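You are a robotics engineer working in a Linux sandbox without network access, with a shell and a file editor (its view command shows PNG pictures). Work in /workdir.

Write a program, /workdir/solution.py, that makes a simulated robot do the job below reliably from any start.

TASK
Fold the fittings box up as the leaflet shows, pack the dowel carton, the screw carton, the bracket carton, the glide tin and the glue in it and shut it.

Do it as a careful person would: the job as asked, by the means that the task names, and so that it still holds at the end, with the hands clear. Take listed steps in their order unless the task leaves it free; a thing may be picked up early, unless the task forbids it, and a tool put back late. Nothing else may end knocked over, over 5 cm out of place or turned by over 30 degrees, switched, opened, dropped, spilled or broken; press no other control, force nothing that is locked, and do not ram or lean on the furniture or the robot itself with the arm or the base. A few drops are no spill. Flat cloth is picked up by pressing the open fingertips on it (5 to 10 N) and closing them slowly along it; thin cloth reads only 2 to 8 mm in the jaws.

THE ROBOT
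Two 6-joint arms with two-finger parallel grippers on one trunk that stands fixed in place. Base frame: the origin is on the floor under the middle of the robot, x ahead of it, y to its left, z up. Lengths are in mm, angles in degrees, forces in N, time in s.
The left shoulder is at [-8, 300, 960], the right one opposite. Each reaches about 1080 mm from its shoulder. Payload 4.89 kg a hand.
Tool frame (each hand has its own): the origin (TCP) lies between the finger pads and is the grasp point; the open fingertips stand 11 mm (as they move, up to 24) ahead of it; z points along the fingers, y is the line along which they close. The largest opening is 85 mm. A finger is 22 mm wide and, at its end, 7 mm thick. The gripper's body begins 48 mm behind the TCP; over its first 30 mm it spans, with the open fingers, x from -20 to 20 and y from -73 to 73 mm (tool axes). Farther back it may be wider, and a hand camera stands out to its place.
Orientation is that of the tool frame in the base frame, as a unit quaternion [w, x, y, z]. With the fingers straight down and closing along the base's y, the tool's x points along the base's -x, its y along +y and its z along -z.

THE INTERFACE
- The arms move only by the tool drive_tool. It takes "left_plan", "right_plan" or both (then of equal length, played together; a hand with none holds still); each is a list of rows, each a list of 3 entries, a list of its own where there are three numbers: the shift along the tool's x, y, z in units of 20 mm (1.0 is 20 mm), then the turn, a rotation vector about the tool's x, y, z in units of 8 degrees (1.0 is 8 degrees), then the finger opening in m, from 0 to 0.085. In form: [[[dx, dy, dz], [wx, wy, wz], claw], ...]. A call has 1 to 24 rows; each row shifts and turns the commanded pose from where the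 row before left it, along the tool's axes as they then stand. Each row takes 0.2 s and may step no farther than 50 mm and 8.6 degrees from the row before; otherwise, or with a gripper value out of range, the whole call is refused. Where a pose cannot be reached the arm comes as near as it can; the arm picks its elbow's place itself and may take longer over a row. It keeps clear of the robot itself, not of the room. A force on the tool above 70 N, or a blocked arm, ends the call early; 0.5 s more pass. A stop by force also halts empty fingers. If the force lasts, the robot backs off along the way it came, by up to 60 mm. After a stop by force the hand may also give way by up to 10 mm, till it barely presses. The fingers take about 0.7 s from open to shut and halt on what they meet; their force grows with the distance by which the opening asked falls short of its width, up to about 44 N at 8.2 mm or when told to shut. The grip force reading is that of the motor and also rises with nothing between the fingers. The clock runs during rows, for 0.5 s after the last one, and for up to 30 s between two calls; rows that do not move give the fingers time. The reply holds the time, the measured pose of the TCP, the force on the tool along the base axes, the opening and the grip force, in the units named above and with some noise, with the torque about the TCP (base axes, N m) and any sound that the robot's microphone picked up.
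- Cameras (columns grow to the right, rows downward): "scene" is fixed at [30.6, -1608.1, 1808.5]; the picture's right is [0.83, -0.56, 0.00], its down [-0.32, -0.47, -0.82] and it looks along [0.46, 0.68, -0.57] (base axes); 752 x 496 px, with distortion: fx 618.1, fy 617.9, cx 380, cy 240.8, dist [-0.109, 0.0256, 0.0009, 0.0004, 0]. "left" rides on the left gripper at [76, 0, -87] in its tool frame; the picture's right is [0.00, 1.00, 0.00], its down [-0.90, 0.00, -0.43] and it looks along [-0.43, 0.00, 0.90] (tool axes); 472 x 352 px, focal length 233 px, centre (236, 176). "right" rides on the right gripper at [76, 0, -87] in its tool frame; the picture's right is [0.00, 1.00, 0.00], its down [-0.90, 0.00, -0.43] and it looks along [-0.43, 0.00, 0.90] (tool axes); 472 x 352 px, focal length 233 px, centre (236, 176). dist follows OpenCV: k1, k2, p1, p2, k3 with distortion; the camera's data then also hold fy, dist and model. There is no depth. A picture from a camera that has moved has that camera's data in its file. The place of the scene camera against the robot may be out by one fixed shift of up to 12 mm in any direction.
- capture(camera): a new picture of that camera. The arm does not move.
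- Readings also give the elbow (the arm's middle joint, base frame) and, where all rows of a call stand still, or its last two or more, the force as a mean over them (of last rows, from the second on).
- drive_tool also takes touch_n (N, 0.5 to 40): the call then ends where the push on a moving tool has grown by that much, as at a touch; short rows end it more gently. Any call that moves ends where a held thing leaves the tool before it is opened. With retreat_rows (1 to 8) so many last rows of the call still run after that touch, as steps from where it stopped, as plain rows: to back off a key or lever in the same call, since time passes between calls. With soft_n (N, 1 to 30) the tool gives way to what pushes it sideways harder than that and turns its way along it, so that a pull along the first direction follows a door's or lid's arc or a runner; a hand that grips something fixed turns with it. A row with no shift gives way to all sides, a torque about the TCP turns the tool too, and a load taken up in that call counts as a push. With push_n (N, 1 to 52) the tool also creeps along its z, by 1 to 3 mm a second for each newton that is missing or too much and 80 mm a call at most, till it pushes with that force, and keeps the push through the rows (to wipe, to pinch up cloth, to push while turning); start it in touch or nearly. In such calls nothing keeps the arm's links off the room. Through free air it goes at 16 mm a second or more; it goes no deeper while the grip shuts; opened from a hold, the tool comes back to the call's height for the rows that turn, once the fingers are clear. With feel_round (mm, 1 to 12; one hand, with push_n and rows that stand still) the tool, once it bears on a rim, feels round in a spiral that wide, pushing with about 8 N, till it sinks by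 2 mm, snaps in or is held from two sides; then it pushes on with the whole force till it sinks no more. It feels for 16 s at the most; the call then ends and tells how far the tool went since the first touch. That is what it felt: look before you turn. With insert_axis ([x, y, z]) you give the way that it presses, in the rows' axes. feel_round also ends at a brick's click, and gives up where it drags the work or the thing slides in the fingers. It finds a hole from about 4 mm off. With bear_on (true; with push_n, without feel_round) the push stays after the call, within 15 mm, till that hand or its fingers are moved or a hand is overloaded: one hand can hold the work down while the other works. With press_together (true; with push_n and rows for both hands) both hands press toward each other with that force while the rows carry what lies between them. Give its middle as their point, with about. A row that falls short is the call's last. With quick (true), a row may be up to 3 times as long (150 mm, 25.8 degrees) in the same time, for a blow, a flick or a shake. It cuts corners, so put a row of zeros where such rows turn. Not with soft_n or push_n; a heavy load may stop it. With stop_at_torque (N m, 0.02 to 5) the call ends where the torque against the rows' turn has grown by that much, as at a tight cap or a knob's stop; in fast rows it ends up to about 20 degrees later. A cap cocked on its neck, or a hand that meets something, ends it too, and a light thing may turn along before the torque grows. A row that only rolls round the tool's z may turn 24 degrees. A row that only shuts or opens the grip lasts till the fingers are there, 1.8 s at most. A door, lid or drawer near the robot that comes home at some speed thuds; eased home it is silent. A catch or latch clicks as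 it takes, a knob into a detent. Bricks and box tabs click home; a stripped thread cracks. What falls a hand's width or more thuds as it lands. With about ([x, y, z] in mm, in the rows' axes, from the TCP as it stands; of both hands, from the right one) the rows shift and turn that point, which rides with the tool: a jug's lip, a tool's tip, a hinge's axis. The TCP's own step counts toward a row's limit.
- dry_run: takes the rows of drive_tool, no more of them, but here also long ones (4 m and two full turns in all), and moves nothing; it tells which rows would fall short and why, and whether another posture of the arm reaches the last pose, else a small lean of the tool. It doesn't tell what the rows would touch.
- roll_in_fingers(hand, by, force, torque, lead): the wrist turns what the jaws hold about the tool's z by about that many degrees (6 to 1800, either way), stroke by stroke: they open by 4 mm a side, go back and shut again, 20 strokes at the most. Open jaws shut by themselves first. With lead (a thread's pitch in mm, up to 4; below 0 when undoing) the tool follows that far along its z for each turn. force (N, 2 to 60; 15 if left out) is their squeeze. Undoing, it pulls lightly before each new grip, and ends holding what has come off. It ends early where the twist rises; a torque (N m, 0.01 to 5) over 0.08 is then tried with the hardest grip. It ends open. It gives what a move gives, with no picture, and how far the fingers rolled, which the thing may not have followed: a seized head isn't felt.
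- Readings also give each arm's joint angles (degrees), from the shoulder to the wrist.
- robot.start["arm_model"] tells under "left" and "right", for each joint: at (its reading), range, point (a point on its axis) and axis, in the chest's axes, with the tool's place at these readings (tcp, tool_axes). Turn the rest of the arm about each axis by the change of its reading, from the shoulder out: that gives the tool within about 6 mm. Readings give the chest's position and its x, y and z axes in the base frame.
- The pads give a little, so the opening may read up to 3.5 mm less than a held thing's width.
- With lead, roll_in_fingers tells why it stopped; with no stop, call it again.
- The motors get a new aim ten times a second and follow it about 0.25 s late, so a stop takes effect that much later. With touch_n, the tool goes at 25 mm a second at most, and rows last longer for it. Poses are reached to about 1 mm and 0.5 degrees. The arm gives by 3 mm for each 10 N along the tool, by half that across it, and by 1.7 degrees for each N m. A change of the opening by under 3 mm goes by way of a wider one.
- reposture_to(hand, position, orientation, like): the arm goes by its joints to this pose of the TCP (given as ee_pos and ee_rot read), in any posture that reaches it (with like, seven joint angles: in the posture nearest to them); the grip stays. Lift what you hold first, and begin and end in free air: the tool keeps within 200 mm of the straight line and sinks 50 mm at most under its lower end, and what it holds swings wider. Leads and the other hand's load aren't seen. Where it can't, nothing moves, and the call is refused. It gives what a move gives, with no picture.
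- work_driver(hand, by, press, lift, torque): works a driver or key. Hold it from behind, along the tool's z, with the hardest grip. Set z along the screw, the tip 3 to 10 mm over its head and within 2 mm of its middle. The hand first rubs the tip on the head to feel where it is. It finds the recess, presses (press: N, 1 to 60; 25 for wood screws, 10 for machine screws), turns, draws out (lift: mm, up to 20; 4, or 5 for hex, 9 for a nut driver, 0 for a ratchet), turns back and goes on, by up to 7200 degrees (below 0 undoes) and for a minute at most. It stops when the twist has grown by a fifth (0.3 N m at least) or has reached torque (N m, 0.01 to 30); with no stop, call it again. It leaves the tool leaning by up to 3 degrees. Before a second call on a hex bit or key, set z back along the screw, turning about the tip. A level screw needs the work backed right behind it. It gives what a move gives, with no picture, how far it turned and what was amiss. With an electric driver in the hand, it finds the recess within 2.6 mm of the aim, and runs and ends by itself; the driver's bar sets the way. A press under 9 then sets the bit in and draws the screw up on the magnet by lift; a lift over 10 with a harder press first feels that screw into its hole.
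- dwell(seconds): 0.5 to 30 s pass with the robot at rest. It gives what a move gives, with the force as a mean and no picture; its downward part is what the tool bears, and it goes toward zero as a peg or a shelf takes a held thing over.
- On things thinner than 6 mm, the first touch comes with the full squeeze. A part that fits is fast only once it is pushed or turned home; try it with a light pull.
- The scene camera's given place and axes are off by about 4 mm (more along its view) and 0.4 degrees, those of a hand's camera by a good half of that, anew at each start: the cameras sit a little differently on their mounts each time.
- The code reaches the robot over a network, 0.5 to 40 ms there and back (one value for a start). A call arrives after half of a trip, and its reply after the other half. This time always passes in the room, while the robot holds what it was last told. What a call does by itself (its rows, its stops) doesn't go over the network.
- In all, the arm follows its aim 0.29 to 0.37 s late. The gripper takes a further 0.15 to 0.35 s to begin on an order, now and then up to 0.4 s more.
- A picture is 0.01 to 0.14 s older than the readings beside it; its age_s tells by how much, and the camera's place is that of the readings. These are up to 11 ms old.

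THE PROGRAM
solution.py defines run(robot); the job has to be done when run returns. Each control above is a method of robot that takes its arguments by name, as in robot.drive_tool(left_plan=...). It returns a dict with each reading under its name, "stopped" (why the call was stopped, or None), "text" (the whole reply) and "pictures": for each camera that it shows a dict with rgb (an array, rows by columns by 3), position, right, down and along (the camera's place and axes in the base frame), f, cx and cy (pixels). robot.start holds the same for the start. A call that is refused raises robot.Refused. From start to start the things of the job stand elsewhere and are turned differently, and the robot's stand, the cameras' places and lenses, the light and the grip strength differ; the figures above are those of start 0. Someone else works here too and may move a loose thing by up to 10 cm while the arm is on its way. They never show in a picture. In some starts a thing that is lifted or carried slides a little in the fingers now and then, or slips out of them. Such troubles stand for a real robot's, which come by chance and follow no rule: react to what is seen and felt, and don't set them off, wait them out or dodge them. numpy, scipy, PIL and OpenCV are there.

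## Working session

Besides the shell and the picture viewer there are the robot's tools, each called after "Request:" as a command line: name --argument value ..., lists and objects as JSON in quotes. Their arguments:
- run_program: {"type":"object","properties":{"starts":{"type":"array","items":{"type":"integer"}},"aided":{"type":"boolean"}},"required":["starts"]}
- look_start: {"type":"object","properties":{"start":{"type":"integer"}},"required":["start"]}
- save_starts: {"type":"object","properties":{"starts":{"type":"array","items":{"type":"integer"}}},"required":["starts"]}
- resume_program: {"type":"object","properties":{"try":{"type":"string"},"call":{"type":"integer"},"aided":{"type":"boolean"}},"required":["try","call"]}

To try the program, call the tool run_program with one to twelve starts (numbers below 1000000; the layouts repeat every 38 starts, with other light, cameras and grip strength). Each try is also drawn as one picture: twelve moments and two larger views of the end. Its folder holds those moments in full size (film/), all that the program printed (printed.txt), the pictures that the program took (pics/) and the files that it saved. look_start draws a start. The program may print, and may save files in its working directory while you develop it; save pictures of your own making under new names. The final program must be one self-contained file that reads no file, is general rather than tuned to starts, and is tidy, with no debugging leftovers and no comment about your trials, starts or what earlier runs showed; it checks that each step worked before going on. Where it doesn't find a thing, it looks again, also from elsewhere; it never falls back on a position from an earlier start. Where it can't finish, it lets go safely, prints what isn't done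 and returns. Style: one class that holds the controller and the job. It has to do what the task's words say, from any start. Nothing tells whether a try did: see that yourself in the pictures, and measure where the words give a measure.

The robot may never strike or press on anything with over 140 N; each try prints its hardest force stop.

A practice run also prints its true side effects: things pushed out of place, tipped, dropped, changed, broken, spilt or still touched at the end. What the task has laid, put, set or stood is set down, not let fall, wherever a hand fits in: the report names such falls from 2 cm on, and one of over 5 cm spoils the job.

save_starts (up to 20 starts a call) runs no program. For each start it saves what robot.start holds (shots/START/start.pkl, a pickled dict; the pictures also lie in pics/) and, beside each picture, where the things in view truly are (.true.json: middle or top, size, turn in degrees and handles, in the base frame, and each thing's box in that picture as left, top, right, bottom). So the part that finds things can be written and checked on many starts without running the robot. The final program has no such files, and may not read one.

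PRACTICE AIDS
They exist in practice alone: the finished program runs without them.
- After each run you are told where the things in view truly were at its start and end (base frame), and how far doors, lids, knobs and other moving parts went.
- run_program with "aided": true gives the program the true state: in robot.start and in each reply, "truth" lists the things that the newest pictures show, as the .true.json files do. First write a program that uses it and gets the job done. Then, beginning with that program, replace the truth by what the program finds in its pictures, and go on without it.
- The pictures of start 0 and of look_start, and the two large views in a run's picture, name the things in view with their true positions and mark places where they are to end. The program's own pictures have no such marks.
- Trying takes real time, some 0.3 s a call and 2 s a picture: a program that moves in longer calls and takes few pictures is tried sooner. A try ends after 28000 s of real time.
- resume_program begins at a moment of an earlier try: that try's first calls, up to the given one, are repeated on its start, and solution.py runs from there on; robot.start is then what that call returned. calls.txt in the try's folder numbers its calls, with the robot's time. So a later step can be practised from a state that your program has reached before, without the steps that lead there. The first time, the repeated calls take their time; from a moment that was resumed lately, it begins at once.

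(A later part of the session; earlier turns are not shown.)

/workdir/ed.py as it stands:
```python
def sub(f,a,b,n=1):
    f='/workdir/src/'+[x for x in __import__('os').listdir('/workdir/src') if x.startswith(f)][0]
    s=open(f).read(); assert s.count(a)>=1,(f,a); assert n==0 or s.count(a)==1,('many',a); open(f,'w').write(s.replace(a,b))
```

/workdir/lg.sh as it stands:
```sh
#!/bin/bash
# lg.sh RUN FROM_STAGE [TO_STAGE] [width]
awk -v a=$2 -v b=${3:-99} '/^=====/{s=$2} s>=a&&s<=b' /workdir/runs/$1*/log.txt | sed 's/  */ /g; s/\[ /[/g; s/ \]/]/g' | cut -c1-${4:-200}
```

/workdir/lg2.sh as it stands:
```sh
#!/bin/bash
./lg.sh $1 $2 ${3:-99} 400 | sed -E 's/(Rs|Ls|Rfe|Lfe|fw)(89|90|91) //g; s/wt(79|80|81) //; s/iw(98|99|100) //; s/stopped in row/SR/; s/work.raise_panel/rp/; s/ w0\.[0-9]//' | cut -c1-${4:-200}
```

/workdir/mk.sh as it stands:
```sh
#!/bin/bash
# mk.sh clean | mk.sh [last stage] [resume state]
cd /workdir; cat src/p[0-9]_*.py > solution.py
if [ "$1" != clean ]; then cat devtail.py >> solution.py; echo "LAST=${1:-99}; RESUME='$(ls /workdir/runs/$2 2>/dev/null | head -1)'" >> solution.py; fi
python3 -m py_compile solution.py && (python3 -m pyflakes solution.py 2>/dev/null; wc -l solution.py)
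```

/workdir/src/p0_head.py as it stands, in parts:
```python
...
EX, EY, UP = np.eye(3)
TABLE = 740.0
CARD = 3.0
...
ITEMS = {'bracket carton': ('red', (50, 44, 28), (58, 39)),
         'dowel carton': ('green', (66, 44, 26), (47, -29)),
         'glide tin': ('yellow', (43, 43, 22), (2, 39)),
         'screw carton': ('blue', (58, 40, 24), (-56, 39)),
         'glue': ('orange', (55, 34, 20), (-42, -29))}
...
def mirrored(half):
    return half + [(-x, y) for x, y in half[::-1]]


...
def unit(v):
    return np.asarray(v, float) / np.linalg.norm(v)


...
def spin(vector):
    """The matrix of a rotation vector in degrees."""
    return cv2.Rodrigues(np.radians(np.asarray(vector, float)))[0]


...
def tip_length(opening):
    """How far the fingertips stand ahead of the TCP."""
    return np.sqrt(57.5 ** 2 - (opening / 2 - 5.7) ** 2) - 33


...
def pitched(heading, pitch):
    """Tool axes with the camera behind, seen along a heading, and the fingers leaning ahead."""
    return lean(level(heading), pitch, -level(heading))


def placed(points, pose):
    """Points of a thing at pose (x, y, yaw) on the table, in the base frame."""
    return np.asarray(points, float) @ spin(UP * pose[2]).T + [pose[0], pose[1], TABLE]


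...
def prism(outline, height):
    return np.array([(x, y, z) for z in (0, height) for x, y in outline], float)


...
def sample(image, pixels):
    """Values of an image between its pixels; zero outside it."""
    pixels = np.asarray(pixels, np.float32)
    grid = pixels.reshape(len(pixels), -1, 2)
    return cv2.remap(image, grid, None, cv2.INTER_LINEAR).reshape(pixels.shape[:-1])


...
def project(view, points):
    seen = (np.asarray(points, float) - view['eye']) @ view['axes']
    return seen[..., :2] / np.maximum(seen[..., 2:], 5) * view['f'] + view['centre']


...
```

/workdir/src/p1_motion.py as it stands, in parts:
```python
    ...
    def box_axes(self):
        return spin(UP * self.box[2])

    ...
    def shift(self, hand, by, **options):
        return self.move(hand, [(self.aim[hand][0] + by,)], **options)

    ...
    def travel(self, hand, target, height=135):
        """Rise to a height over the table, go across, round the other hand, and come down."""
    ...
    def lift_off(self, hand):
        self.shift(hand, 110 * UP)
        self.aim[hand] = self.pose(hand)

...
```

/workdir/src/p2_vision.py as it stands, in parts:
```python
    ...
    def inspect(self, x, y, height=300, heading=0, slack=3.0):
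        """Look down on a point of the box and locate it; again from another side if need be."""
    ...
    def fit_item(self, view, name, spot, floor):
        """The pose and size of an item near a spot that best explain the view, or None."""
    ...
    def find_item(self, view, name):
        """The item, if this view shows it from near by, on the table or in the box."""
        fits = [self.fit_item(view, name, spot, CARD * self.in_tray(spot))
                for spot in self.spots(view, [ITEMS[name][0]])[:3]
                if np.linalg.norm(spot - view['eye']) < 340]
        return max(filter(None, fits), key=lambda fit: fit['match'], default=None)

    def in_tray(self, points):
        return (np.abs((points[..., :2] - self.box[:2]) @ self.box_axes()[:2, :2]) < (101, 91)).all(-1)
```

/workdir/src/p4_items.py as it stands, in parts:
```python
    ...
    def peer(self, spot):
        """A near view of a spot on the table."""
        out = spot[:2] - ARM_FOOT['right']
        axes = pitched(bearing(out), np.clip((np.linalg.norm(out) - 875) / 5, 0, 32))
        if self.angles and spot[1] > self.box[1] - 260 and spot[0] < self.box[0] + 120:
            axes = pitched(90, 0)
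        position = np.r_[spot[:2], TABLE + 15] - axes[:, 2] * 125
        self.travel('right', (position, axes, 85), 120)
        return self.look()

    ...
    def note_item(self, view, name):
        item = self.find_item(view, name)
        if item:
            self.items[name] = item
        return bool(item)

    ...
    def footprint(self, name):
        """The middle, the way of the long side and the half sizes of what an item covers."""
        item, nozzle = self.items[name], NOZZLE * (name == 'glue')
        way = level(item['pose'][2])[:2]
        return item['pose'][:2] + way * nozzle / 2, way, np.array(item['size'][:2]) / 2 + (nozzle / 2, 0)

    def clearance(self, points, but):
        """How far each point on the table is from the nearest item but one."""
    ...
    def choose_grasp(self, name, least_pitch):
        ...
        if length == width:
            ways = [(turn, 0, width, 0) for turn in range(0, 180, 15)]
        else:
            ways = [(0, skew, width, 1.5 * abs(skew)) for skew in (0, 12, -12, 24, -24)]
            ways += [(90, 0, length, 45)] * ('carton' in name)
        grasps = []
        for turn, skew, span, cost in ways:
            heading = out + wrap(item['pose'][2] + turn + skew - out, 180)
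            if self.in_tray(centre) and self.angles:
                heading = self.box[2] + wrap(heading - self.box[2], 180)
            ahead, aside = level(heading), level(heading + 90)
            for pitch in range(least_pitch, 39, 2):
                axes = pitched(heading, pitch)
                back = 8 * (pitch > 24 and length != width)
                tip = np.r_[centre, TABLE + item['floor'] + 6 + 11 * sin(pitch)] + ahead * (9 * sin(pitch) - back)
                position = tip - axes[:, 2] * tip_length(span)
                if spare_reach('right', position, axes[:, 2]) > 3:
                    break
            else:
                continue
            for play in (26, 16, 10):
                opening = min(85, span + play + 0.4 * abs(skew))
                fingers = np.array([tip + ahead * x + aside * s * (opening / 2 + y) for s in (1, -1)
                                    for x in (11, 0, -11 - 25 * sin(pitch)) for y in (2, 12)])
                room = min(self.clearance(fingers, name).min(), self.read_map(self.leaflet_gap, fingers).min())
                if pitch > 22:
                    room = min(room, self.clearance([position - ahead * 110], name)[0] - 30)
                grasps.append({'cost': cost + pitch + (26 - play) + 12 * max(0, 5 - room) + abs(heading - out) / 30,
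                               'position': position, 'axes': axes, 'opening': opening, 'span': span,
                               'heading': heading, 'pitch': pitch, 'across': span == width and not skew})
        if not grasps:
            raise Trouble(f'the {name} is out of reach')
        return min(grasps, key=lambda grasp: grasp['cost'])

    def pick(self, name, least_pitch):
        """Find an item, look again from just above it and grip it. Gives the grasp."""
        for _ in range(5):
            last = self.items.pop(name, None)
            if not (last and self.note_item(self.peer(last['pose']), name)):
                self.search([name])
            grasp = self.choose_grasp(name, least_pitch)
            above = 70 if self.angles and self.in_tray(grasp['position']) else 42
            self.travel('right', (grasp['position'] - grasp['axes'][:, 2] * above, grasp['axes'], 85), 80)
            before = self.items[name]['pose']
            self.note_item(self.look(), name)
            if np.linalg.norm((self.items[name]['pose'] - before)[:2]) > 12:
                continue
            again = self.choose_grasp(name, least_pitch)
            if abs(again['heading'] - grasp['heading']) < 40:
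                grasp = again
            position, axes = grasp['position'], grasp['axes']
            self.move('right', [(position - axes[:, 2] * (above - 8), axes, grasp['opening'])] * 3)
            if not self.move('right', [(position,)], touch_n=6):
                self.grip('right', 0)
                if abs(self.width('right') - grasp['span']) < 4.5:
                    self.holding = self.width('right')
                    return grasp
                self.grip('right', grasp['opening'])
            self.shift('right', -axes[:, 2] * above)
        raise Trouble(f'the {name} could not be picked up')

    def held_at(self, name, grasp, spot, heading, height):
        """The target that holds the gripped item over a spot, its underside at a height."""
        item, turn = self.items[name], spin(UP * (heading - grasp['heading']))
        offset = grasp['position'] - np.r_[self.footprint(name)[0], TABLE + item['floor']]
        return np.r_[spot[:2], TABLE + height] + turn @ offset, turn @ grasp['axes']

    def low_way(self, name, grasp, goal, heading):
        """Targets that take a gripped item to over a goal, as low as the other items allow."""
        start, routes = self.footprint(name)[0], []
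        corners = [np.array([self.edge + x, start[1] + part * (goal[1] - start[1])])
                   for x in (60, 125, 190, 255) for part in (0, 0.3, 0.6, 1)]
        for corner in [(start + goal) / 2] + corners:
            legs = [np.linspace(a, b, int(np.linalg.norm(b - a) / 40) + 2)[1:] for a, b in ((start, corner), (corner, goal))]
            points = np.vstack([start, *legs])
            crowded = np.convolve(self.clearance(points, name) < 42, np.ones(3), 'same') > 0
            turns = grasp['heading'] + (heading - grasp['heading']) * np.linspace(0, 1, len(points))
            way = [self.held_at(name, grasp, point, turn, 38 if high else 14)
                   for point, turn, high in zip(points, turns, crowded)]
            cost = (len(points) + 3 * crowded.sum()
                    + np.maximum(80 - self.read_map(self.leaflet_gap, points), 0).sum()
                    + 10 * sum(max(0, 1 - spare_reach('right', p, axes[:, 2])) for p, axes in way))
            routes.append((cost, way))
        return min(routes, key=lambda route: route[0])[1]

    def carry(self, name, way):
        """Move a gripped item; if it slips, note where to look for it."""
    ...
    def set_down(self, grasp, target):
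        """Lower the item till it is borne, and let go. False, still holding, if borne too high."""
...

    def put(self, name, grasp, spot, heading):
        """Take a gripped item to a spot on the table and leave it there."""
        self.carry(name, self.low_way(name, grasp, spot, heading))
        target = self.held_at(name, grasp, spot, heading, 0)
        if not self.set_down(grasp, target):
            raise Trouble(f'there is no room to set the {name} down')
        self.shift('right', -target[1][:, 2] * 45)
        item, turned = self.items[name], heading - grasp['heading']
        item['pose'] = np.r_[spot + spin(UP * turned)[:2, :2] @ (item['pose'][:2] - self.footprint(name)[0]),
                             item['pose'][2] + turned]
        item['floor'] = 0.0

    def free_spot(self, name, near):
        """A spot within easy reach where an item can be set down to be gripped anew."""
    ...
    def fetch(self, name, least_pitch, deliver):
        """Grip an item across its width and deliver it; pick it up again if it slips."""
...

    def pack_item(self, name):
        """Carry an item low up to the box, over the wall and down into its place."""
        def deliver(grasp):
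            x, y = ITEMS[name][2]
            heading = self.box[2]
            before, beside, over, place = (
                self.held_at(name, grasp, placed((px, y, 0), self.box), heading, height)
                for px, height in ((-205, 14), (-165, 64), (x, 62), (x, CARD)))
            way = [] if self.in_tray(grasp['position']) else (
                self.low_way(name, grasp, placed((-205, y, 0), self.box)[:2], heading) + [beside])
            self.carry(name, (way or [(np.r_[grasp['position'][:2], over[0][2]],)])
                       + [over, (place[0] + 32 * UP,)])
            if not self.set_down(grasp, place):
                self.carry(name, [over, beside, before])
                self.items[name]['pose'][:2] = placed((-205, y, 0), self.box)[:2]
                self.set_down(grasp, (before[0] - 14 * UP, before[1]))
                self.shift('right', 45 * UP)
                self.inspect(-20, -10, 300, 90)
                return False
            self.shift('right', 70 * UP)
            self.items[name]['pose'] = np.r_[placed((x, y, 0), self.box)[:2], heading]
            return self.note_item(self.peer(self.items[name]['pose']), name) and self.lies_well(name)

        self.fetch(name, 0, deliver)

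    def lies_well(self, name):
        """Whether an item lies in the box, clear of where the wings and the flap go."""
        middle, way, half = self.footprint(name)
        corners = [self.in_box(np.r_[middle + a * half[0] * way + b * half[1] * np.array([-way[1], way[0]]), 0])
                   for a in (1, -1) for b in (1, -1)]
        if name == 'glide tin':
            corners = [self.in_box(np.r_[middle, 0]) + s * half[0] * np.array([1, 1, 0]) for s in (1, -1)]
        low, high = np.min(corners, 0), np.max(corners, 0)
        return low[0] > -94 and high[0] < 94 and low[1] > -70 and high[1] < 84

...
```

```bash
cd /workdir; cat > /tmp/e.py <<'E'
from ed import sub
sub('p2','''    def in_tray(self, points):
        return (np.abs((points[..., :2] - self.box[:2]) @ self.box_axes()[:2, :2]) < (101, 91)).all(-1)
''','''    def beyond_walls(self, points):
        """How far points on the table lie outside the box's walls, once these are up."""
        offsets = (np.asarray(points)[..., :2] - self.box[:2]) @ self.box_axes()[:2, :2]
        return (np.abs(offsets - (0, 3)) - (101, 90)).max(-1) + 1000 * ('back wall' not in self.angles)

    def in_tray(self, points):
        return self.beyond_walls(points) < 0
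''')
sub('p2',"self.fit_item(view, name, spot, CARD * self.in_tray(spot))","self.fit_item(view, name, spot, CARD * self.in_tray(spot))")
sub('p4','''            if self.in_tray(centre) and self.angles:
''','''            if self.beyond_walls(centre) < 90:
''')
sub('p4','''                if pitch > 22:
                    room = min(room, self.clearance([position - ahead * 110], name)[0] - 30)
''','''                if pitch > 22:
                    room = min(room, self.clearance([position - ahead * 110], name)[0] - 30)
                knuckles = [tip + ahead * x + aside * s * (opening / 2 + 27) for s in (1, -1) for x in (14, -14)]
                walls = (self.beyond_walls(knuckles) * np.sign(self.beyond_walls(centre))).min()
                room = min(room, walls + 3)
''')
sub('p4',"'heading': heading, 'pitch': pitch, 'across'","'heading': heading, 'pitch': pitch, 'walls': walls,\n                               'across'")
sub('p4','''            above = 70 if self.angles and self.in_tray(grasp['position']) else 42
''','''            if grasp['walls'] < -4:
                self.draw_from_wall(name)
                continue
            above = 70 if self.beyond_walls(grasp['position']) < 90 else 42
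''')
sub('p4','''    def pick(self, name, least_pitch):''','''    def draw_from_wall(self, name):
        """Slide an item away from a wall of the box with the fingertips pressed on its top."""
        item = self.items[name]
        top = np.r_[item['pose'][:2], TABLE + item['floor'] + item['size'][2] + tip_length(0)]
        away = np.r_[self.box[:2] - top[:2], 0]
        away = unit(away) * min(45, np.linalg.norm(away)) * (1 if self.in_tray(top) else -1)
        self.travel('right', (top + 40 * UP, pitched(self.box[2], 0), 0))
        self.shift('right', -50 * UP, touch_n=3)
        self.shift('right', away, step=8)
        self.lift_off('right')
        item['pose'] += away
        self.inspect(-20, -10, 300, 90)

    def pick(self, name, least_pitch):''')
sub('p4',"for _ in range(5):\n            last","for _ in range(7):\n            last")
sub('p4','''as low as the other items allow."""''','''as low as the things between allow."""''')
sub('p4','''            turns = grasp['heading'] + (heading - grasp['heading']) * np.linspace(0, 1, len(points))
            way = [self.held_at(name, grasp, point, turn, 38 if high else 14)
                   for point, turn, high in zip(points, turns, crowded)]
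            cost = (len(points) + 3 * crowded.sum()
''','''            gaps = self.beyond_walls(points)
            heights = np.where(gaps < 85, 63, np.where(crowded, 38, 14))
            turns = grasp['heading'] + (heading - grasp['heading']) * np.linspace(0, 1, len(points))
            way = [self.held_at(name, grasp, *stage) for stage in zip(points, turns, heights)]
            cost = (heights.sum() / 10 + 20 * ((gaps < 85) & (points[:, 0] < self.box[0] - 70)).sum()
''')
s=open('/workdir/src/p4_items.py').read()
a=s.index('    def pack_item(self'); b=s.index('    def lies_well')
sub('p4',s[a:b],'''    def place_for(self, name):
        """The place in the box, as near to an item's own as may be, that has room for it."""
        long, wide = self.footprint(name)[2]
        needs = np.array([(x * (long + 2), y * (wide + 2), 0) for x in np.linspace(-1, 1, 5) for y in (-1, 0, 1)]
                         + [(x, y * (wide + 15), 0) for x in (-11, 11) for y in (-1, 1)])
        own = np.r_[ITEMS[name][2], 0]
        places = [own] + [np.array([x, y, 0]) for x in np.linspace(long - 88, 88 - long, 23) for y in range(-29, 44, 4)]
        return placed(min(places, key=lambda place: np.linalg.norm(place - own) + 60 * (
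            self.clearance(placed(place + needs, self.box), name) < 1).sum()), self.box)[:2]

    def pack_item(self, name):
        """Carry an item low up to the box, over the wall and down into its place."""
        def deliver(grasp):
            spot, heading = self.place_for(name), self.box[2]
            target = self.held_at(name, grasp, spot, heading, CARD)
            self.carry(name, self.low_way(name, grasp, spot, heading) + [(target[0] + 32 * UP,)])
            if not self.set_down(grasp, target):
                self.put(name, grasp, self.free_spot(name, spot), heading, spot)
                self.inspect(-20, -10, 300, 90)
                return False
            self.shift('right', 70 * UP)
            self.note_moved(name, spot, heading - grasp['heading'], CARD)
            view = self.peer(spot)
            if self.note_item(view, name):
                return self.lies_well(name)
            top = prism(mirrored([(8, -8), (8, 8)]), self.items[name]['size'][2])[4:]
            return sample(view['card'], project(view, placed(top, self.items[name]['pose']))).mean() < 0.5

        self.fetch(name, 0, deliver)

''')
sub('p4','''    def low_way(self, name, grasp, goal, heading):''','''    def low_way(self, name, grasp, goal, heading, start=None):''')
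sub('p4',"start, routes = self.footprint(name)[0], []","start, routes = self.footprint(name)[0] if start is None else start, []")
sub('p4','''    def put(self, name, grasp, spot, heading):''','''    def put(self, name, grasp, spot, heading, start=None):''')
sub('p4',"self.carry(name, self.low_way(name, grasp, spot, heading))\n","self.carry(name, self.low_way(name, grasp, spot, heading, start))\n")
sub('p4','''        item, turned = self.items[name], heading - grasp['heading']
        item['pose'] = np.r_[spot + spin(UP * turned)[:2, :2] @ (item['pose'][:2] - self.footprint(name)[0]),
                             item['pose'][2] + turned]
        item['floor'] = 0.0
''','''        self.note_moved(name, spot, heading - grasp['heading'], 0.0)

    def note_moved(self, name, spot, turned, floor):
        item = self.items[name]
        offset = spin(UP * turned)[:2, :2] @ (item['pose'][:2] - self.footprint(name)[0])
        item.update(pose=np.r_[spot + offset, item['pose'][2] + turned], floor=floor)
''')
sub('p4',"if self.angles and spot[1] > self.box[1] - 260 and spot[0] < self.box[0] + 120:","if self.beyond_walls(spot) < 160:")
E
python3 /tmp/e.py; ./mk.sh 99 '057*/state11.pkl'
```

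```text
1723 solution.py
```

Request:
resume_program --try "057_start10" --call 332 --aided true

```text
start 10: the program ran to its end; ended at 909 s after 112 calls; force stops 0; side effects: none; picture: runs/058_start10/film.png
truly, at the start (base frame, mm): fittings box middle [769.0, -367.0, 741.0], turned 175.0 degrees; dowel carton middle [642.0, -113.0, 753.0], turned 96.0 degrees; fittings box inside top [769.0, -368.0, 743.0], turned 175.0 degrees; screw carton middle [662.0, -17.0, 752.0], turned 71.0 degrees; bracket carton middle [939.0, -176.0, 754.0], turned 30.0 degrees; glide tin middle [781.0, -107.0, 751.0], turned 172.0 degrees; glue middle [837.0, -16.0, 750.0], turned -42.0 degrees; fittings box right side middle [642.0, -356.0, 741.0], turned to 0.0 degrees (shut 90.0, open 0.0); fittings box right back ear middle [632.0, -471.0, 741.0], turned to 0.0 degrees (shut 90.0, open 0.0); fittings box right front ear middle [653.0, -238.0, 741.0], turned to -0.0 degrees (shut 90.0, open 0.0); fittings box right lid wing middle [632.0, -587.0, 741.0], turned to 0.0 degrees (shut 90.0, open 0.0); fittings box back wall middle [758.0, -483.0, 741.0], turned to -0.0 degrees (shut 90.0, open 0.0); fittings box front wall middle [779.0, -250.0, 741.0], turned to -0.0 degrees (shut 90.0, open 0.0); fittings box wall top middle [781.0, -222.0, 741.0], turned to -0.0 degrees (shut 90.0, open 0.0); fittings box inner wall middle [784.0, -194.0, 741.0], turned to -0.0 degrees (shut 90.0, open 0.0); fittings box lid middle [749.0, -594.0, 741.0], turned to 0.0 degrees (shut 90.0, open 0.0)
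truly, at the end (base frame, mm): fittings box middle [725.0, -75.0, 741.0], turned 94.0 degrees; fittings box inside top [723.0, -75.0, 743.0], turned 94.0 degrees; fittings box right lid wing middle [717.0, 23.0, 770.0], turned to 87.9 degrees (shut 90.0, open 0.0); fittings box right side middle [718.0, 27.0, 767.0], turned to 89.8 degrees (shut 90.0, open 0.0); fittings box back wall middle [634.0, -81.0, 767.0], turned to 90.5 degrees (shut 90.0, open 0.0); fittings box lid middle [720.0, -75.0, 790.0], turned to 90.5 degrees (shut 90.0, open 0.0)
truly, parts that move: fittings box right side turns from 90 (shut) to 0 (open) degrees: 0 at the start, 0 to 89.9 on the way, 89.8 at the end; fittings box right back ear turns from 90 (shut) to 0 (open) degrees: 0 at the start, 0 to 91.2 on the way, 90 at the end; fittings box right front ear turns from 90 (shut) to 0 (open) degrees: -0 at the start, -0 to -0 on the way, -0 at the end; fittings box right lid wing turns from 90 (shut) to 0 (open) degrees: 0 at the start, 0 to 89.5 on the way, 87.9 at the end; fittings box back wall turns from 90 (shut) to 0 (open) degrees: -0 at the start, -0 to 90.5 on the way, 90.5 at the end; fittings box front wall turns from 90 (shut) to 0 (open) degrees: -0 at the start, -0 to 89.7 on the way, 89.5 at the end; fittings box wall top turns from 90 (shut) to 0 (open) degrees: -0 at the start, -0 to 81.2 on the way, 81.2 at the end; fittings box inner wall turns from 90 (shut) to 0 (open) degrees: -0 at the start, -0 to 99.4 on the way, 97.9 at the end
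[11:333@702s] The glide tin slipped; picking it up again.
[12:421@855s] The box is folded, packed and shut.
```

```bash
cd /workdir; ./lg2.sh 058 11 11 200 | sed -E 's/ (Rbe|Lbe|bw|lid|flap|Rw|Lw)[0-9]+//g' | grep "set_down\|carry\|hold\|= " | cut -c1-130;  ./lg2.sh 058 12 12 260 | sed -E 's/ (Rbe|Lbe)[0-9]+//g'
```

```text
===== 11 pack the fittings call 333
 = find_item glue [812.6 -837. -28.8] (55, 34, 20) m0.87 err[0.6 -0. 0.2]
 = find_item glue [857.4 -900.8 -28.8] (55, 34, 20) m0.75 err[1.4 -1.8 0.2]
 = find_item glue [857.1 -900.1 -28.8] (55, 34, 20) m0.87 err[1.1 -1.1 0.2]
 = find_item glue [857.3 -899.7 -29.4] (55, 34, 20) m0.92 err[1.1 -0.8 -0.4]
345 723s deliver/carry R[-52.6 -30.2 43.6] F[0.3 0.5 -0.8] w34.2 | 725 -71 90 
346 726s deliver/set_down R[-52.6 -30.3 9.1] F[0.9 -0.4 1.8] w34.2 | 725 -71 90 TOUCH
347 727s deliver/set_down R[-51.8 -30.3 10.2] F[0. -0.1 0.1] w43.0 | 725 -71 90 
 = find_item glue [756. -123.2 90.] (55, 34, 20) m0.71 err[1. 0.3 0.]
 = find_item screw carton [647.5 -850.6 -36.2] (58, 40, 24) m0.84 err[1.5 0.4 0.8]
 = find_item screw carton [647.6 -851.3 -37.5] (58, 40, 24) m0.87 err[1.6 -0.3 -0.5]
358 748s deliver/carry R[-56.4 40.7 41.9] F[-0.4 0.2 -1.] w40.1 | 725 -71 90 
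359 750s deliver/set_down R[-56.7 40.5 16.8] F[0.6 0.9 1.3] w40.1 | 725 -71 90 TOUCH
360 751s deliver/set_down R[-56.8 40.5 18.1] F[-0.4 -0.5 0.3] w48.7 | 725 -71 90 
 = find_item screw carton [685. -127.7 90.] (58, 40, 24) m0.88 err[0. 0.3 0.]
 = find_item dowel carton [740.5 -874.4 -32.5] (66, 44, 26) m0.91 err[0.5 0.6 0.5]
 = find_item dowel carton [740.4 -875. -33.8] (66, 44, 26) m0.90 err[0.4 0. -0.8]
371 773s deliver/carry R[46. -27.9 67.7] F[-0.3 -0.4 -0.2] w42.6 | 725 -71 90 
372 774s deliver/carry R[47.4 -29. 39.6] F[0.5 0.8 -0.2] w42.6 | 725 -71 90 
373 777s deliver/set_down R[47.2 -29.2 7.7] F[-0.3 0.4 0.3] w42.6 | 725 -71 90 TOUCH
374 778s deliver/set_down R[47.3 -29.1 9.3] F[-0.3 0.3 -0.6] w52.7 | 725 -71 90 
 = find_item dowel carton [755.2 -24.1 90.] (66, 44, 26) m0.93 err[1.2 0.9 0.]
 = find_item bracket carton [647.8 -947.2 -41.2] (50, 44, 28) m0.92 err[0.8 -0.2 -0.2]
 = find_item bracket carton [647.4 -947.2 -41.2] (50, 44, 28) m0.92 err[0.4 -0.2 -0.2]
386 800s deliver/carry R[-18.7 44.5 68.4] F[0.1 0.4 -1.1] w43.2 | 725 -71 90 
387 802s deliver/carry R[59.2 41.9 38.4] F[0.2 0.2 1.] w43.2 | 725 -71 90 
388 804s deliver/set_down R[59.2 40.8 6.8] F[-0.6 0.7 3.5] w43.2 | 725 -71 90 TOUCH
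389 806s deliver/set_down R[59.2 40.8 8.4] F[0.5 0.7 0.3] w52.7 | 725 -71 90 
 = find_item bracket carton [685. -12.7 90.6] (50, 44, 28) m0.94 err[1. 1.3 0.6]
 = find_item glide tin [741.7 -964.6 1.2] (43, 43, 22) m0.83 err[0.7 -0.6 76.2]
 = find_item glide tin [741.9 -964.6 -8.1] (43, 43, 22) m0.82 err[0.9 -0.6 66.9]
401 826s deliver/carry R[-641.8 22.2 15.6] F[-0.7 -0.5 -2.8] | 725 -71 90 SR 10 (right hand): the held thing left the tool; the co
402 828s carry/check_hold L[299.1 157.3 264.2] F[-0.8 1.3 0.1] w30.7 R[-642.3 21.3 19.9] F[0.4 0.3 -0.2] | 725 -71 90 
403 829s deliver/carry R[-641.3 21.2 78.] F[-0.4 -1.2 0.] | 725 -71 90 
 = find_item glide tin none
 = find_item glide tin [729.1 -883.5 -1.2] (43, 43, 22) m0.81 err[1.1 -0.5 67.8]
 = find_item glide tin [729. -883.9 12.5] (43, 43, 22) m0.78 err[1. -0.9 81.5]
415 848s deliver/carry R[3.4 38.9 69.5] F[0.3 -0.1 -1.] w43.2 | 725 -71 90 
416 849s deliver/carry R[2.2 38.4 41.3] F[-0.2 -0.1 0.7] w43.2 | 725 -71 90 
417 851s deliver/set_down R[2.8 38.5 14.2] F[-0.2 -1.2 0.1] w43.2 | 725 -71 90 TOUCH
418 853s deliver/set_down R[2.6 38.7 16.7] F[0.2 0.3 -0.8] w51.7 | 725 -71 90 
 = find_item glide tin [688.8 -68.5 3.8] (43, 43, 22) m0.74 err[2.8 1.5 -49.2]
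===== 12 shut the box call 421
422 858s shut/inspect R[-30.3 -10.1 276.9] F[-0. 0.4 0.5] | 725 -71 90 lid22 flap99 Rw56 Lw56 
423 LOOK right shut inspect
 = fit_box n=124 wall top:78
 = locate True [725. -71.1 89.9] err[-0. -0.1 -0.1]
424 861s shut/tuck_wings R[-219.1 143. 223.4] F[-0.7 1.4 0.4] w84.7 | 725 -71 90 bw40 lid22 flap99 Rw56 Lw56 
425 863s shut/tuck_wings R[-91.2 226.7 139.7] F[-0.8 -0.1 0.4] w84.7 | 725 -71 90 bw40 lid22 flap99 Rw56 Lw56 
426 866s shut/tuck_wings L[198.1 15.9 162.1] F[-0.9 0.9 0.1] | 725 -71 90 bw40 lid22 flap99 Rw56 Lw56 
427 869s shut/tuck_wings R[-91.7 59. 174.3] F[-0. 1. 1.1] w84.7 | 725 -71 90 bw72 lid36 flap99 Rw56 Lw56 
428 871s shut/tuck_wings L[105.5 19.1 162.6] F[5.8 -0.6 -0.4] R[-59.8 36.7 166.8] F[-4.1 0.8 0.6] w85.5 | 726 -72 89 bw77 lid39 flap99 Rw90 Lw86 
429 873s shut/tuck_wings L[104.8 -37. 75.8] F[4. -0.3 0.] R[-59.7 -36.8 95.1] F[-3.2 0.5 1.5] w85.4 | 725 -75 94 lid67 flap99 Rw89 Lw88 
430 874s shut/tuck_wings L[137.6 -36.5 74.8] F[-0.8 0.7 -0.4] R[-72.8 -36.5 93.7] F[-0.4 -0.3 0.6] w84.8 | 725 -75 94 lid67 flap99 Rw88 Lw88 
431 876s shut/tuck_wings R[-71.6 -20.2 131.1] F[-0.1 0.4 -0.3] w84.8 | 725 -75 94 lid67 flap99 Rw88 Lw88 
432 877s shut/tuck_wings L[216.1 -35.3 121.5] F[-0.6 -0.2 0.6] | 725 -75 94 lid67 flap99 Rw88 Lw88 
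433 880s tuck_wings/rest L[300. 156.5 266.7] F[-0.6 0.3 -0.2] | 725 -75 94 bw90 lid67 flap99 Lw88 
434 884s shut/inspect R[-32.4 -0.2 256.8] F[0.2 -0.8 -0.9] | 725 -75 94 bw90 lid67 flap99 Rw88 Lw88 
435 LOOK right shut inspect
 = fit_box n=187 front wall:94
 = locate True [728.5 -75.2 93.7] err[3.5 -0.2 -0.3]
 = measure_angle lid 94.0
436 888s shut/press_lid R[-1.5 -22.8 127.] F[1. 0.4 -0.8] | 725 -75 94 bw90 lid67 flap99 Rw88 Lw88 
437 891s shut/press_lid R[-1.8 -36.6 52.9] F[0.1 2.1 2.6] | 725 -75 94 bw90 lid90 flap99 Rw88 Lw88 
438 897s shut/press_lid L[314.2 139.6 267.] F[0.5 -0.3 -0.3] R[-1.8 -36.6 52.4] F[-0.6 1. 2.1] w0.0 | 725 -75 94 bw90 lid90 flap99 Rw88 Lw88 
439 898s shut/press_lid R[-2.1 -36.1 140.6] F[0.4 -0.8 0.7] | 725 -75 94 bw90 lid90 flap99 Rw88 Lw88 
440 902s shut/inspect R[-142.5 -21.2 127.5] F[0. 0.5 -0.3] | 725 -75 94 bw90 lid90 flap99 Rw88 Lw88 
441 LOOK right shut inspect
 = fit_box n=47 
 = locate True [727.6 -73.9 93.5] err[2.6 1.1 -0.5]
 = measure_angle lid 93.0
442 906s let_go/rest R[-540.2 140.3 267.3] F[-0.4 0.1 0.1] | 725 -75 94 bw90 lid90 Rw88 
443 908s let_go/rest L[313.1 138.9 265.8] F[0.5 -0.2 1.] | 725 -75 94 bw90 lid90 Rw88 
444 909s let_go/rest R[-537.8 140.3 265.1] F[0.3 -1. 0.2] | 725 -75 94 bw90 lid90 Rw88 
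```

View /workdir/runs/058_start10/film.png

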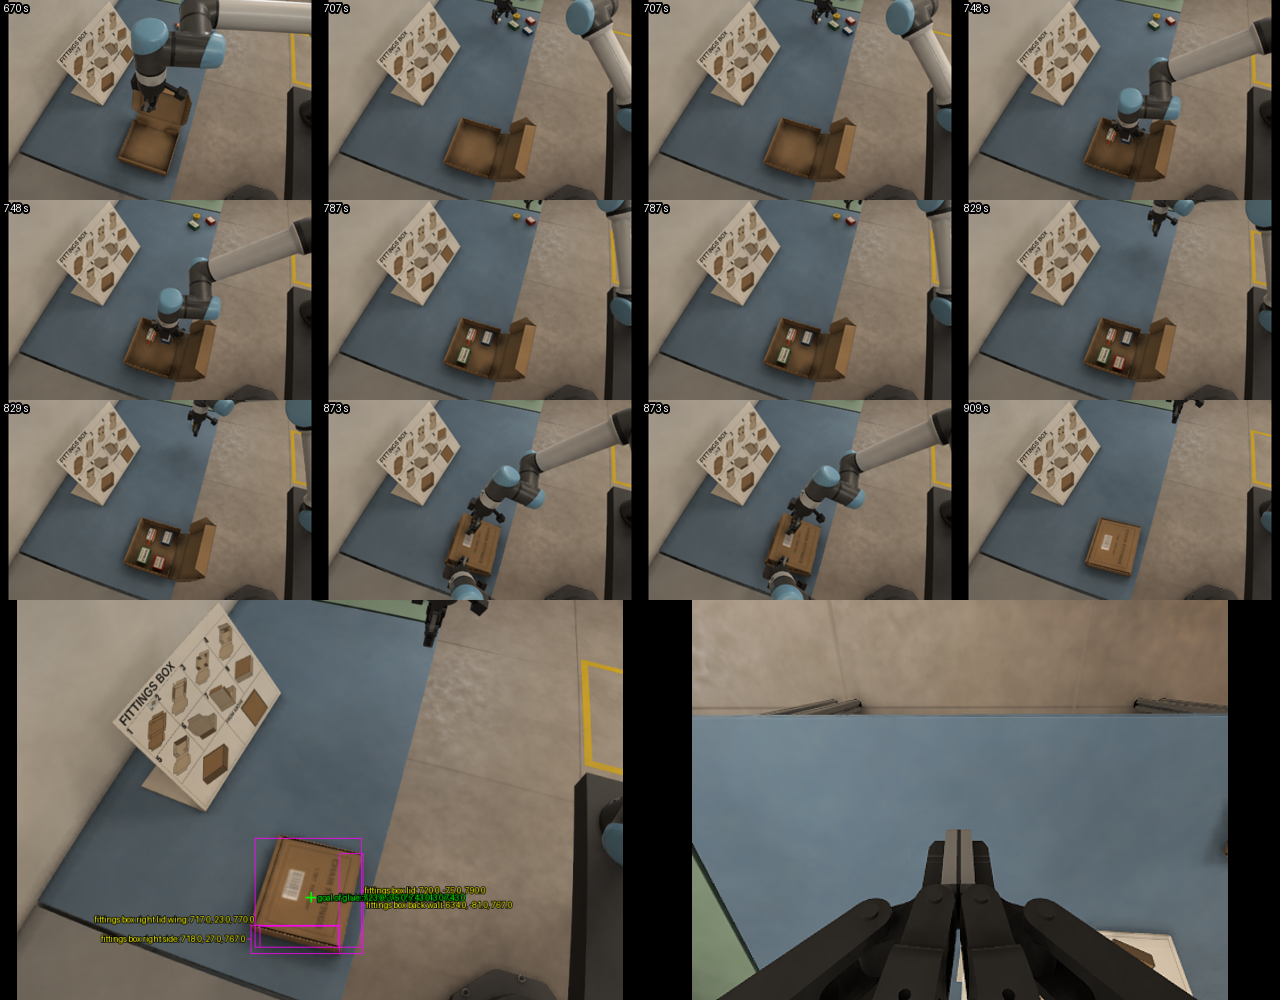

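```bash
cd /workdir; ./mk.sh 99; cp -r src src_v1
```

```text
1723 solution.py
```

Request:
run_program --starts '[6,2,25,29]' --aided true

```text
start 6: the program ran to its end; ended at 771 s after 362 calls; force stops 0; side effects: none; picture: runs/059_start6/film.png
truly, at the start (base frame, mm): fittings box middle [834.0, -543.0, 741.0], turned -170.0 degrees; dowel carton middle [693.0, -199.0, 753.0], turned 45.0 degrees; fittings box inside top [834.0, -545.0, 743.0], turned -170.0 degrees; screw carton middle [850.0, -279.0, 752.0], turned -94.0 degrees; bracket carton middle [927.0, -234.0, 754.0], turned 148.0 degrees; glide tin middle [882.0, -113.0, 751.0], turned 69.0 degrees; glue middle [699.0, -86.0, 750.0], turned 7.0 degrees; fittings box right front ear middle [688.0, -450.0, 741.0], turned to -0.0 degrees (shut 90.0, open 0.0); fittings box right side middle [709.0, -566.0, 741.0], turned to 0.0 degrees (shut 90.0, open 0.0); fittings box right back ear middle [731.0, -680.0, 741.0], turned to 0.0 degrees (shut 90.0, open 0.0)
truly, at the end (base frame, mm): fittings box middle [754.0, -70.0, 741.0], turned -180.0 degrees; dowel carton middle [655.0, -920.0, 753.0], turned -40.0 degrees; fittings box inside top [754.0, -71.0, 743.0], turned -180.0 degrees; screw carton middle [653.0, -1007.0, 752.0], turned 135.0 degrees; bracket carton middle [744.0, -1011.0, 754.0], turned 140.0 degrees; glide tin middle [640.0, -718.0, 751.0], turned 16.0 degrees; glue middle [655.0, -810.0, 750.0], turned -33.0 degrees; fittings box wall top middle [754.0, 19.0, 792.0], turned to 80.5 degrees (shut 90.0, open 0.0); fittings box front wall middle [754.0, 22.0, 767.0], turned to 89.5 degrees (shut 90.0, open 0.0); fittings box inner wall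 middle [754.0, 15.0, 768.0], turned to 98.6 degrees (shut 90.0, open 0.0); fittings box lid flap middle [754.0, -278.0, 927.0], turned to 92.4 degrees (shut 90.0, open 0.0); fittings box right side middle [653.0, -70.0, 767.0], turned to 90.3 degrees (shut 90.0, open 0.0); fittings box left front ear middle [826.0, 19.0, 766.0], turned to 89.6 degrees (shut 90.0, open 0.0); fittings box right lid wing middle [647.0, -237.0, 856.0], turned to 58.5 degrees (shut 90.0, open 0.0); fittings box lid middle [754.0, -249.0, 844.0], turned to 21.1 degrees (shut 90.0, open 0.0)
truly, parts that move: fittings box right front ear turns from 90 (shut) to 0 (open) degrees: -0 at the start, -49.9 to 148.5 on the way, 89.6 at the end; fittings box right side turns from 90 (shut) to 0 (open) degrees: 0 at the start, 0 to 152.1 on the way, 90.3 at the end; fittings box right back ear turns from 90 (shut) to 0 (open) degrees: 0 at the start, -49.9 to 157.1 on the way, 89.9 at the end; fittings box right lid wing turns from 90 (shut) to 0 (open) degrees: 0 at the start, 0 to 115.1 on the way, 58.5 at the end; fittings box lid turns from 90 (shut) to 0 (open) degrees: 0 at the start, -0.2 to 26.9 on the way, 21.1 at the end; fittings box lid flap turns from 90 (shut) to 0 (open) degrees: 0 at the start, -0.1 to 166.9 on the way, 92.4 at the end; fittings box front wall turns from 90 (shut) to 0 (open) degrees: -0 at the start, -0 to 93.2 on the way, 89.5 at the end; fittings box wall top turns from 90 (shut) to 0 (open) degrees: -0 at the start, -0 to 98 on the way, 80.5 at the end
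[0:0@0s] [1:11@19s] [2:66@132s] [3:124@257s] [4:132@270s] [5:182@374s] [6:201@424s] [7:220@474s] [8:257@548s] [9:337@695s] Stopped: a pose was out of reach.
Not done: raise the back wall; turn the box; pack the fittings; shut the box.

start 2: the program ran to its end; ended at 38 s after 21 calls; force stops 0; side effects: none; picture: runs/059_start2/film.png
truly, at the start (base frame, mm): fittings box middle [830.0, -399.0, 741.0], turned 148.0 degrees; dowel carton middle [720.0, -210.0, 753.0], turned 131.0 degrees; fittings box inside top [830.0, -400.0, 743.0], turned 148.0 degrees; screw carton middle [819.0, -130.0, 752.0], turned -99.0 degrees; bracket carton middle [974.0, -163.0, 754.0], turned 157.0 degrees; glide tin middle [748.0, -54.0, 751.0], turned -90.0 degrees; glue middle [1009.0, -27.0, 750.0], turned 149.0 degrees; fittings box right lid wing middle [610.0, -535.0, 741.0], turned to 0.0 degrees (shut 90.0, open 0.0); fittings box right back ear middle [662.0, -431.0, 741.0], turned to 0.0 degrees (shut 90.0, open 0.0); fittings box lid middle [711.0, -593.0, 741.0], turned to -0.0 degrees (shut 90.0, open 0.0); fittings box back wall middle [769.0, -498.0, 741.0], turned to -0.0 degrees (shut 90.0, open 0.0); fittings box right side middle [723.0, -332.0, 741.0], turned to 0.0 degrees (shut 90.0, open 0.0); fittings box lid flap middle [654.0, -684.0, 741.0], turned to 0.0 degrees (shut 90.0, open 0.0); fittings box left lid wing middle [808.0, -657.0, 741.0], turned to 0.0 degrees (shut 90.0, open 0.0); fittings box left back ear middle [877.0, -564.0, 741.0], turned to 0.0 degrees (shut 90.0, open 0.0); fittings box right front ear middle [784.0, -232.0, 741.0], turned to -0.0 degrees (shut 90.0, open 0.0)
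truly, at the end (base frame, mm): fittings box middle [830.0, -399.0, 741.0], turned 148.0 degrees; dowel carton middle [720.0, -210.0, 753.0], turned 131.0 degrees; fittings box inside top [830.0, -400.0, 743.0], turned 148.0 degrees; screw carton middle [819.0, -130.0, 752.0], turned -99.0 degrees; bracket carton middle [974.0, -163.0, 754.0], turned 157.0 degrees; glue middle [1009.0, -27.0, 750.0], turned 149.0 degrees; fittings box lid flap middle [654.0, -684.0, 741.0], turned to 0.0 degrees (shut 90.0, open 0.0); fittings box right lid wing middle [610.0, -535.0, 741.0], turned to 0.0 degrees (shut 90.0, open 0.0); fittings box lid middle [711.0, -593.0, 741.0], turned to -0.0 degrees (shut 90.0, open 0.0); fittings box left lid wing middle [808.0, -657.0, 741.0], turned to 0.0 degrees (shut 90.0, open 0.0); fittings box back wall middle [769.0, -498.0, 741.0], turned to -0.0 degrees (shut 90.0, open 0.0); fittings box right back ear middle [662.0, -431.0, 741.0], turned to 0.0 degrees (shut 90.0, open 0.0); fittings box left back ear middle [877.0, -564.0, 741.0], turned to 0.0 degrees (shut 90.0, open 0.0); fittings box right side middle [723.0, -332.0, 741.0], turned to 0.0 degrees (shut 90.0, open 0.0)
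truly, parts that move: fittings box right lid wing turns from 90 (shut) to 0 (open) degrees: 0 at the start, 0 to 0 on the way, 0 at the end; fittings box right back ear turns from 90 (shut) to 0 (open) degrees: 0 at the start, 0 to 0 on the way, 0 at the end; fittings box lid turns from 90 (shut) to 0 (open) degrees: -0 at the start, -0 to -0 on the way, -0 at the end; fittings box back wall turns from 90 (shut) to 0 (open) degrees: -0 at the start, -0 to -0 on the way, -0 at the end; fittings box right side turns from 90 (shut) to 0 (open) degrees: 0 at the start, 0 to 0 on the way, 0 at the end; fittings box lid flap turns from 90 (shut) to 0 (open) degrees: 0 at the start, 0 to 0 on the way, 0 at the end; fittings box left lid wing turns from 90 (shut) to 0 (open) degrees: 0 at the start, 0 to 0 on the way, 0 at the end; fittings box left back ear turns from 90 (shut) to 0 (open) degrees: 0 at the start, 0 to 0 on the way, 0 at the end
[0:0@0s] [1:15@23s] Stopped: the glue is out of reach.
Not done: put the fittings aside; bring the blank before both hands; measure the blank; raise the sides; turn the back ears in; turn the front ears in; raise and lock the front wall; crease the flap and the wings; raise the back wall; turn the box; pack the fittings; shut the box.

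start 25: the program ran to its end; ended at 744 s after 356 calls; force stops 0; side effects: none; picture: runs/059_start25/film.png
truly, at the start (base frame, mm): fittings box middle [851.0, -481.0, 741.0], turned 163.0 degrees; dowel carton middle [723.0, -254.0, 753.0], turned -68.0 degrees; fittings box inside top [851.0, -483.0, 743.0], turned 163.0 degrees; screw carton middle [897.0, -232.0, 752.0], turned -1.0 degrees; bracket carton middle [731.0, -34.0, 754.0], turned -27.0 degrees; glide tin middle [981.0, -203.0, 751.0], turned 63.0 degrees; glue middle [936.0, -102.0, 750.0], turned 66.0 degrees; fittings box right back ear middle [696.0, -556.0, 741.0], turned to 0.0 degrees (shut 90.0, open 0.0); fittings box right side middle [730.0, -444.0, 741.0], turned to 0.0 degrees (shut 90.0, open 0.0); fittings box right lid wing middle [672.0, -669.0, 741.0], turned to 0.0 degrees (shut 90.0, open 0.0); fittings box right front ear middle [764.0, -332.0, 741.0], turned to -0.0 degrees (shut 90.0, open 0.0); fittings box back wall middle [817.0, -593.0, 741.0], turned to -0.0 degrees (shut 90.0, open 0.0); fittings box lid middle [784.0, -700.0, 741.0], turned to 0.0 degrees (shut 90.0, open 0.0)
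truly, at the end (base frame, mm): fittings box middle [764.0, -173.0, 741.0], turned -179.0 degrees; dowel carton middle [698.0, -1058.0, 753.0], turned -45.0 degrees; fittings box inside top [764.0, -175.0, 743.0], turned -179.0 degrees; screw carton middle [791.0, -1037.0, 752.0], turned -40.0 degrees; bracket carton middle [702.0, -969.0, 754.0], turned -40.0 degrees; glide tin middle [787.0, -943.0, 751.0], turned 7.0 degrees; glue middle [872.0, -907.0, 750.0], turned -31.0 degrees; fittings box lid flap middle [768.0, -508.0, 742.0], turned to 0.0 degrees (shut 90.0, open 0.0); fittings box right lid wing middle [650.0, -406.0, 742.0], turned to 0.0 degrees (shut 90.0, open 0.0); fittings box lid middle [767.0, -401.0, 742.0], turned to -0.2 degrees (shut 90.0, open 0.0); fittings box wall top middle [762.0, -49.0, 784.0], turned to 28.9 degrees (shut 90.0, open 0.0); fittings box inner wall middle [763.0, -71.0, 798.0], turned to 74.8 degrees (shut 90.0, open 0.0); fittings box right front ear middle [690.0, -84.0, 767.0], turned to 86.9 degrees (shut 90.0, open 0.0); fittings box front wall middle [763.0, -66.0, 761.0], turned to 50.8 degrees (shut 90.0, open 0.0); fittings box right back ear middle [691.0, -269.0, 767.0], turned to 75.2 degrees (shut 90.0, open 0.0); fittings box left lid wing middle [884.0, -403.0, 742.0], turned to 0.0 degrees (shut 90.0, open 0.0)
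truly, parts that move: fittings box right back ear turns from 90 (shut) to 0 (open) degrees: 0 at the start, -55.4 to 144.3 on the way, 75.2 at the end; fittings box right side turns from 90 (shut) to 0 (open) degrees: 0 at the start, -0.6 to 153.7 on the way, 89.6 at the end; fittings box right lid wing turns from 90 (shut) to 0 (open) degrees: 0 at the start, 0 to 0 on the way, 0 at the end; fittings box right front ear turns from 90 (shut) to 0 (open) degrees: -0 at the start, -55.4 to 149.9 on the way, 86.9 at the end; fittings box back wall turns from 90 (shut) to 0 (open) degrees: -0 at the start, -0 to 0.3 on the way, 0.2 at the end; fittings box lid turns from 90 (shut) to 0 (open) degrees: 0 at the start, -0.2 to 0 on the way, -0.2 at the end; fittings box lid flap turns from 90 (shut) to 0 (open) degrees: 0 at the start, -0.1 to 0 on the way, 0 at the end; fittings box front wall turns from 90 (shut) to 0 (open) degrees: -0 at the start, -0.1 to 92.3 on the way, 50.8 at the end
[0:0@0s] [1:11@18s] [2:88@166s] [3:116@228s] [4:124@242s] [5:170@339s] [6:189@389s] [7:222@470s] Stopped: the front wall would not lock.
Not done: raise and lock the front wall; crease the flap and the wings; raise the back wall; turn the box; pack the fittings; shut the box.

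start 29: the program ran to its end; ended at 778 s after 391 calls; force stops 0; side effects: none; picture: runs/059_start29/film.png
truly, at the start (base frame, mm): fittings box middle [827.0, -504.0, 741.0], turned 172.0 degrees; dowel carton middle [828.0, -230.0, 753.0], turned -46.0 degrees; fittings box inside top [827.0, -506.0, 743.0], turned 172.0 degrees; screw carton middle [924.0, -150.0, 752.0], turned -41.0 degrees; bracket carton middle [1002.0, -12.0, 754.0], turned 17.0 degrees; glide tin middle [698.0, -260.0, 751.0], turned -95.0 degrees; glue middle [927.0, -245.0, 750.0], turned 100.0 degrees; fittings box right side middle [702.0, -486.0, 741.0], turned to 0.0 degrees (shut 90.0, open 0.0); fittings box right back ear middle [686.0, -601.0, 741.0], turned to 0.0 degrees (shut 90.0, open 0.0); fittings box right front ear middle [719.0, -370.0, 741.0], turned to -0.0 degrees (shut 90.0, open 0.0); fittings box right lid wing middle [680.0, -717.0, 741.0], turned to 0.0 degrees (shut 90.0, open 0.0)
truly, at the end (base frame, mm): fittings box middle [759.0, -67.0, 742.0], turned 180.0 degrees; dowel carton middle [791.0, -975.0, 753.0], turned -37.0 degrees; fittings box inside top [759.0, -68.0, 743.0], turned 180.0 degrees; screw carton middle [690.0, -906.0, 752.0], turned -37.0 degrees; bracket carton middle [930.0, -886.0, 754.0], turned -28.0 degrees; glide tin middle [701.0, -994.0, 751.0], turned -151.0 degrees; glue middle [879.0, -965.0, 750.0], turned -33.0 degrees; fittings box right front ear middle [687.0, 22.0, 766.0], turned to 89.6 degrees (shut 90.0, open 0.0); fittings box wall top middle [759.0, 22.0, 792.0], turned to 80.6 degrees (shut 90.0, open 0.0); fittings box front wall middle [759.0, 25.0, 767.0], turned to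 89.5 degrees (shut 90.0, open 0.0); fittings box inner wall middle [759.0, 18.0, 768.0], turned to 98.4 degrees (shut 90.0, open 0.0); fittings box lid flap middle [759.0, -377.0, 762.0], turned to 101.6 degrees (shut 90.0, open 0.0); fittings box right side middle [658.0, -67.0, 767.0], turned to 90.3 degrees (shut 90.0, open 0.0); fittings box right lid wing middle [654.0, -298.0, 759.0], turned to 63.3 degrees (shut 90.0, open 0.0); fittings box left front ear middle [832.0, 22.0, 766.0], turned to 89.6 degrees (shut 90.0, open 0.0)
truly, parts that move: fittings box right side turns from 90 (shut) to 0 (open) degrees: 0 at the start, -1 to 152.9 on the way, 90.3 at the end; fittings box right back ear turns from 90 (shut) to 0 (open) degrees: 0 at the start, -52.5 to 156 on the way, 81.2 at the end; fittings box right front ear turns from 90 (shut) to 0 (open) degrees: -0 at the start, -52.6 to 150.2 on the way, 89.6 at the end; fittings box right lid wing turns from 90 (shut) to 0 (open) degrees: 0 at the start, 0 to 116 on the way, 63.3 at the end; fittings box lid flap turns from 90 (shut) to 0 (open) degrees: 0 at the start, -0.1 to 170.2 on the way, 101.6 at the end; fittings box lid turns from 90 (shut) to 0 (open) degrees: 0 at the start, -0.3 to 0.2 on the way, 0.1 at the end; fittings box back wall turns from 90 (shut) to 0 (open) degrees: -0 at the start, -0.2 to 0.4 on the way, -0.1 at the end; fittings box front wall turns from 90 (shut) to 0 (open) degrees: -0 at the start, -0.1 to 91.6 on the way, 89.5 at the end
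[0:0@0s] [1:13@20s] [2:80@156s] [3:108@218s] [4:116@231s] [5:159@325s] [6:177@373s] [7:195@421s] [8:230@492s] Stopped: the flap and wings would not stay up.
Not done: crease the flap and the wings; raise the back wall; turn the box; pack the fittings; shut the box.
```

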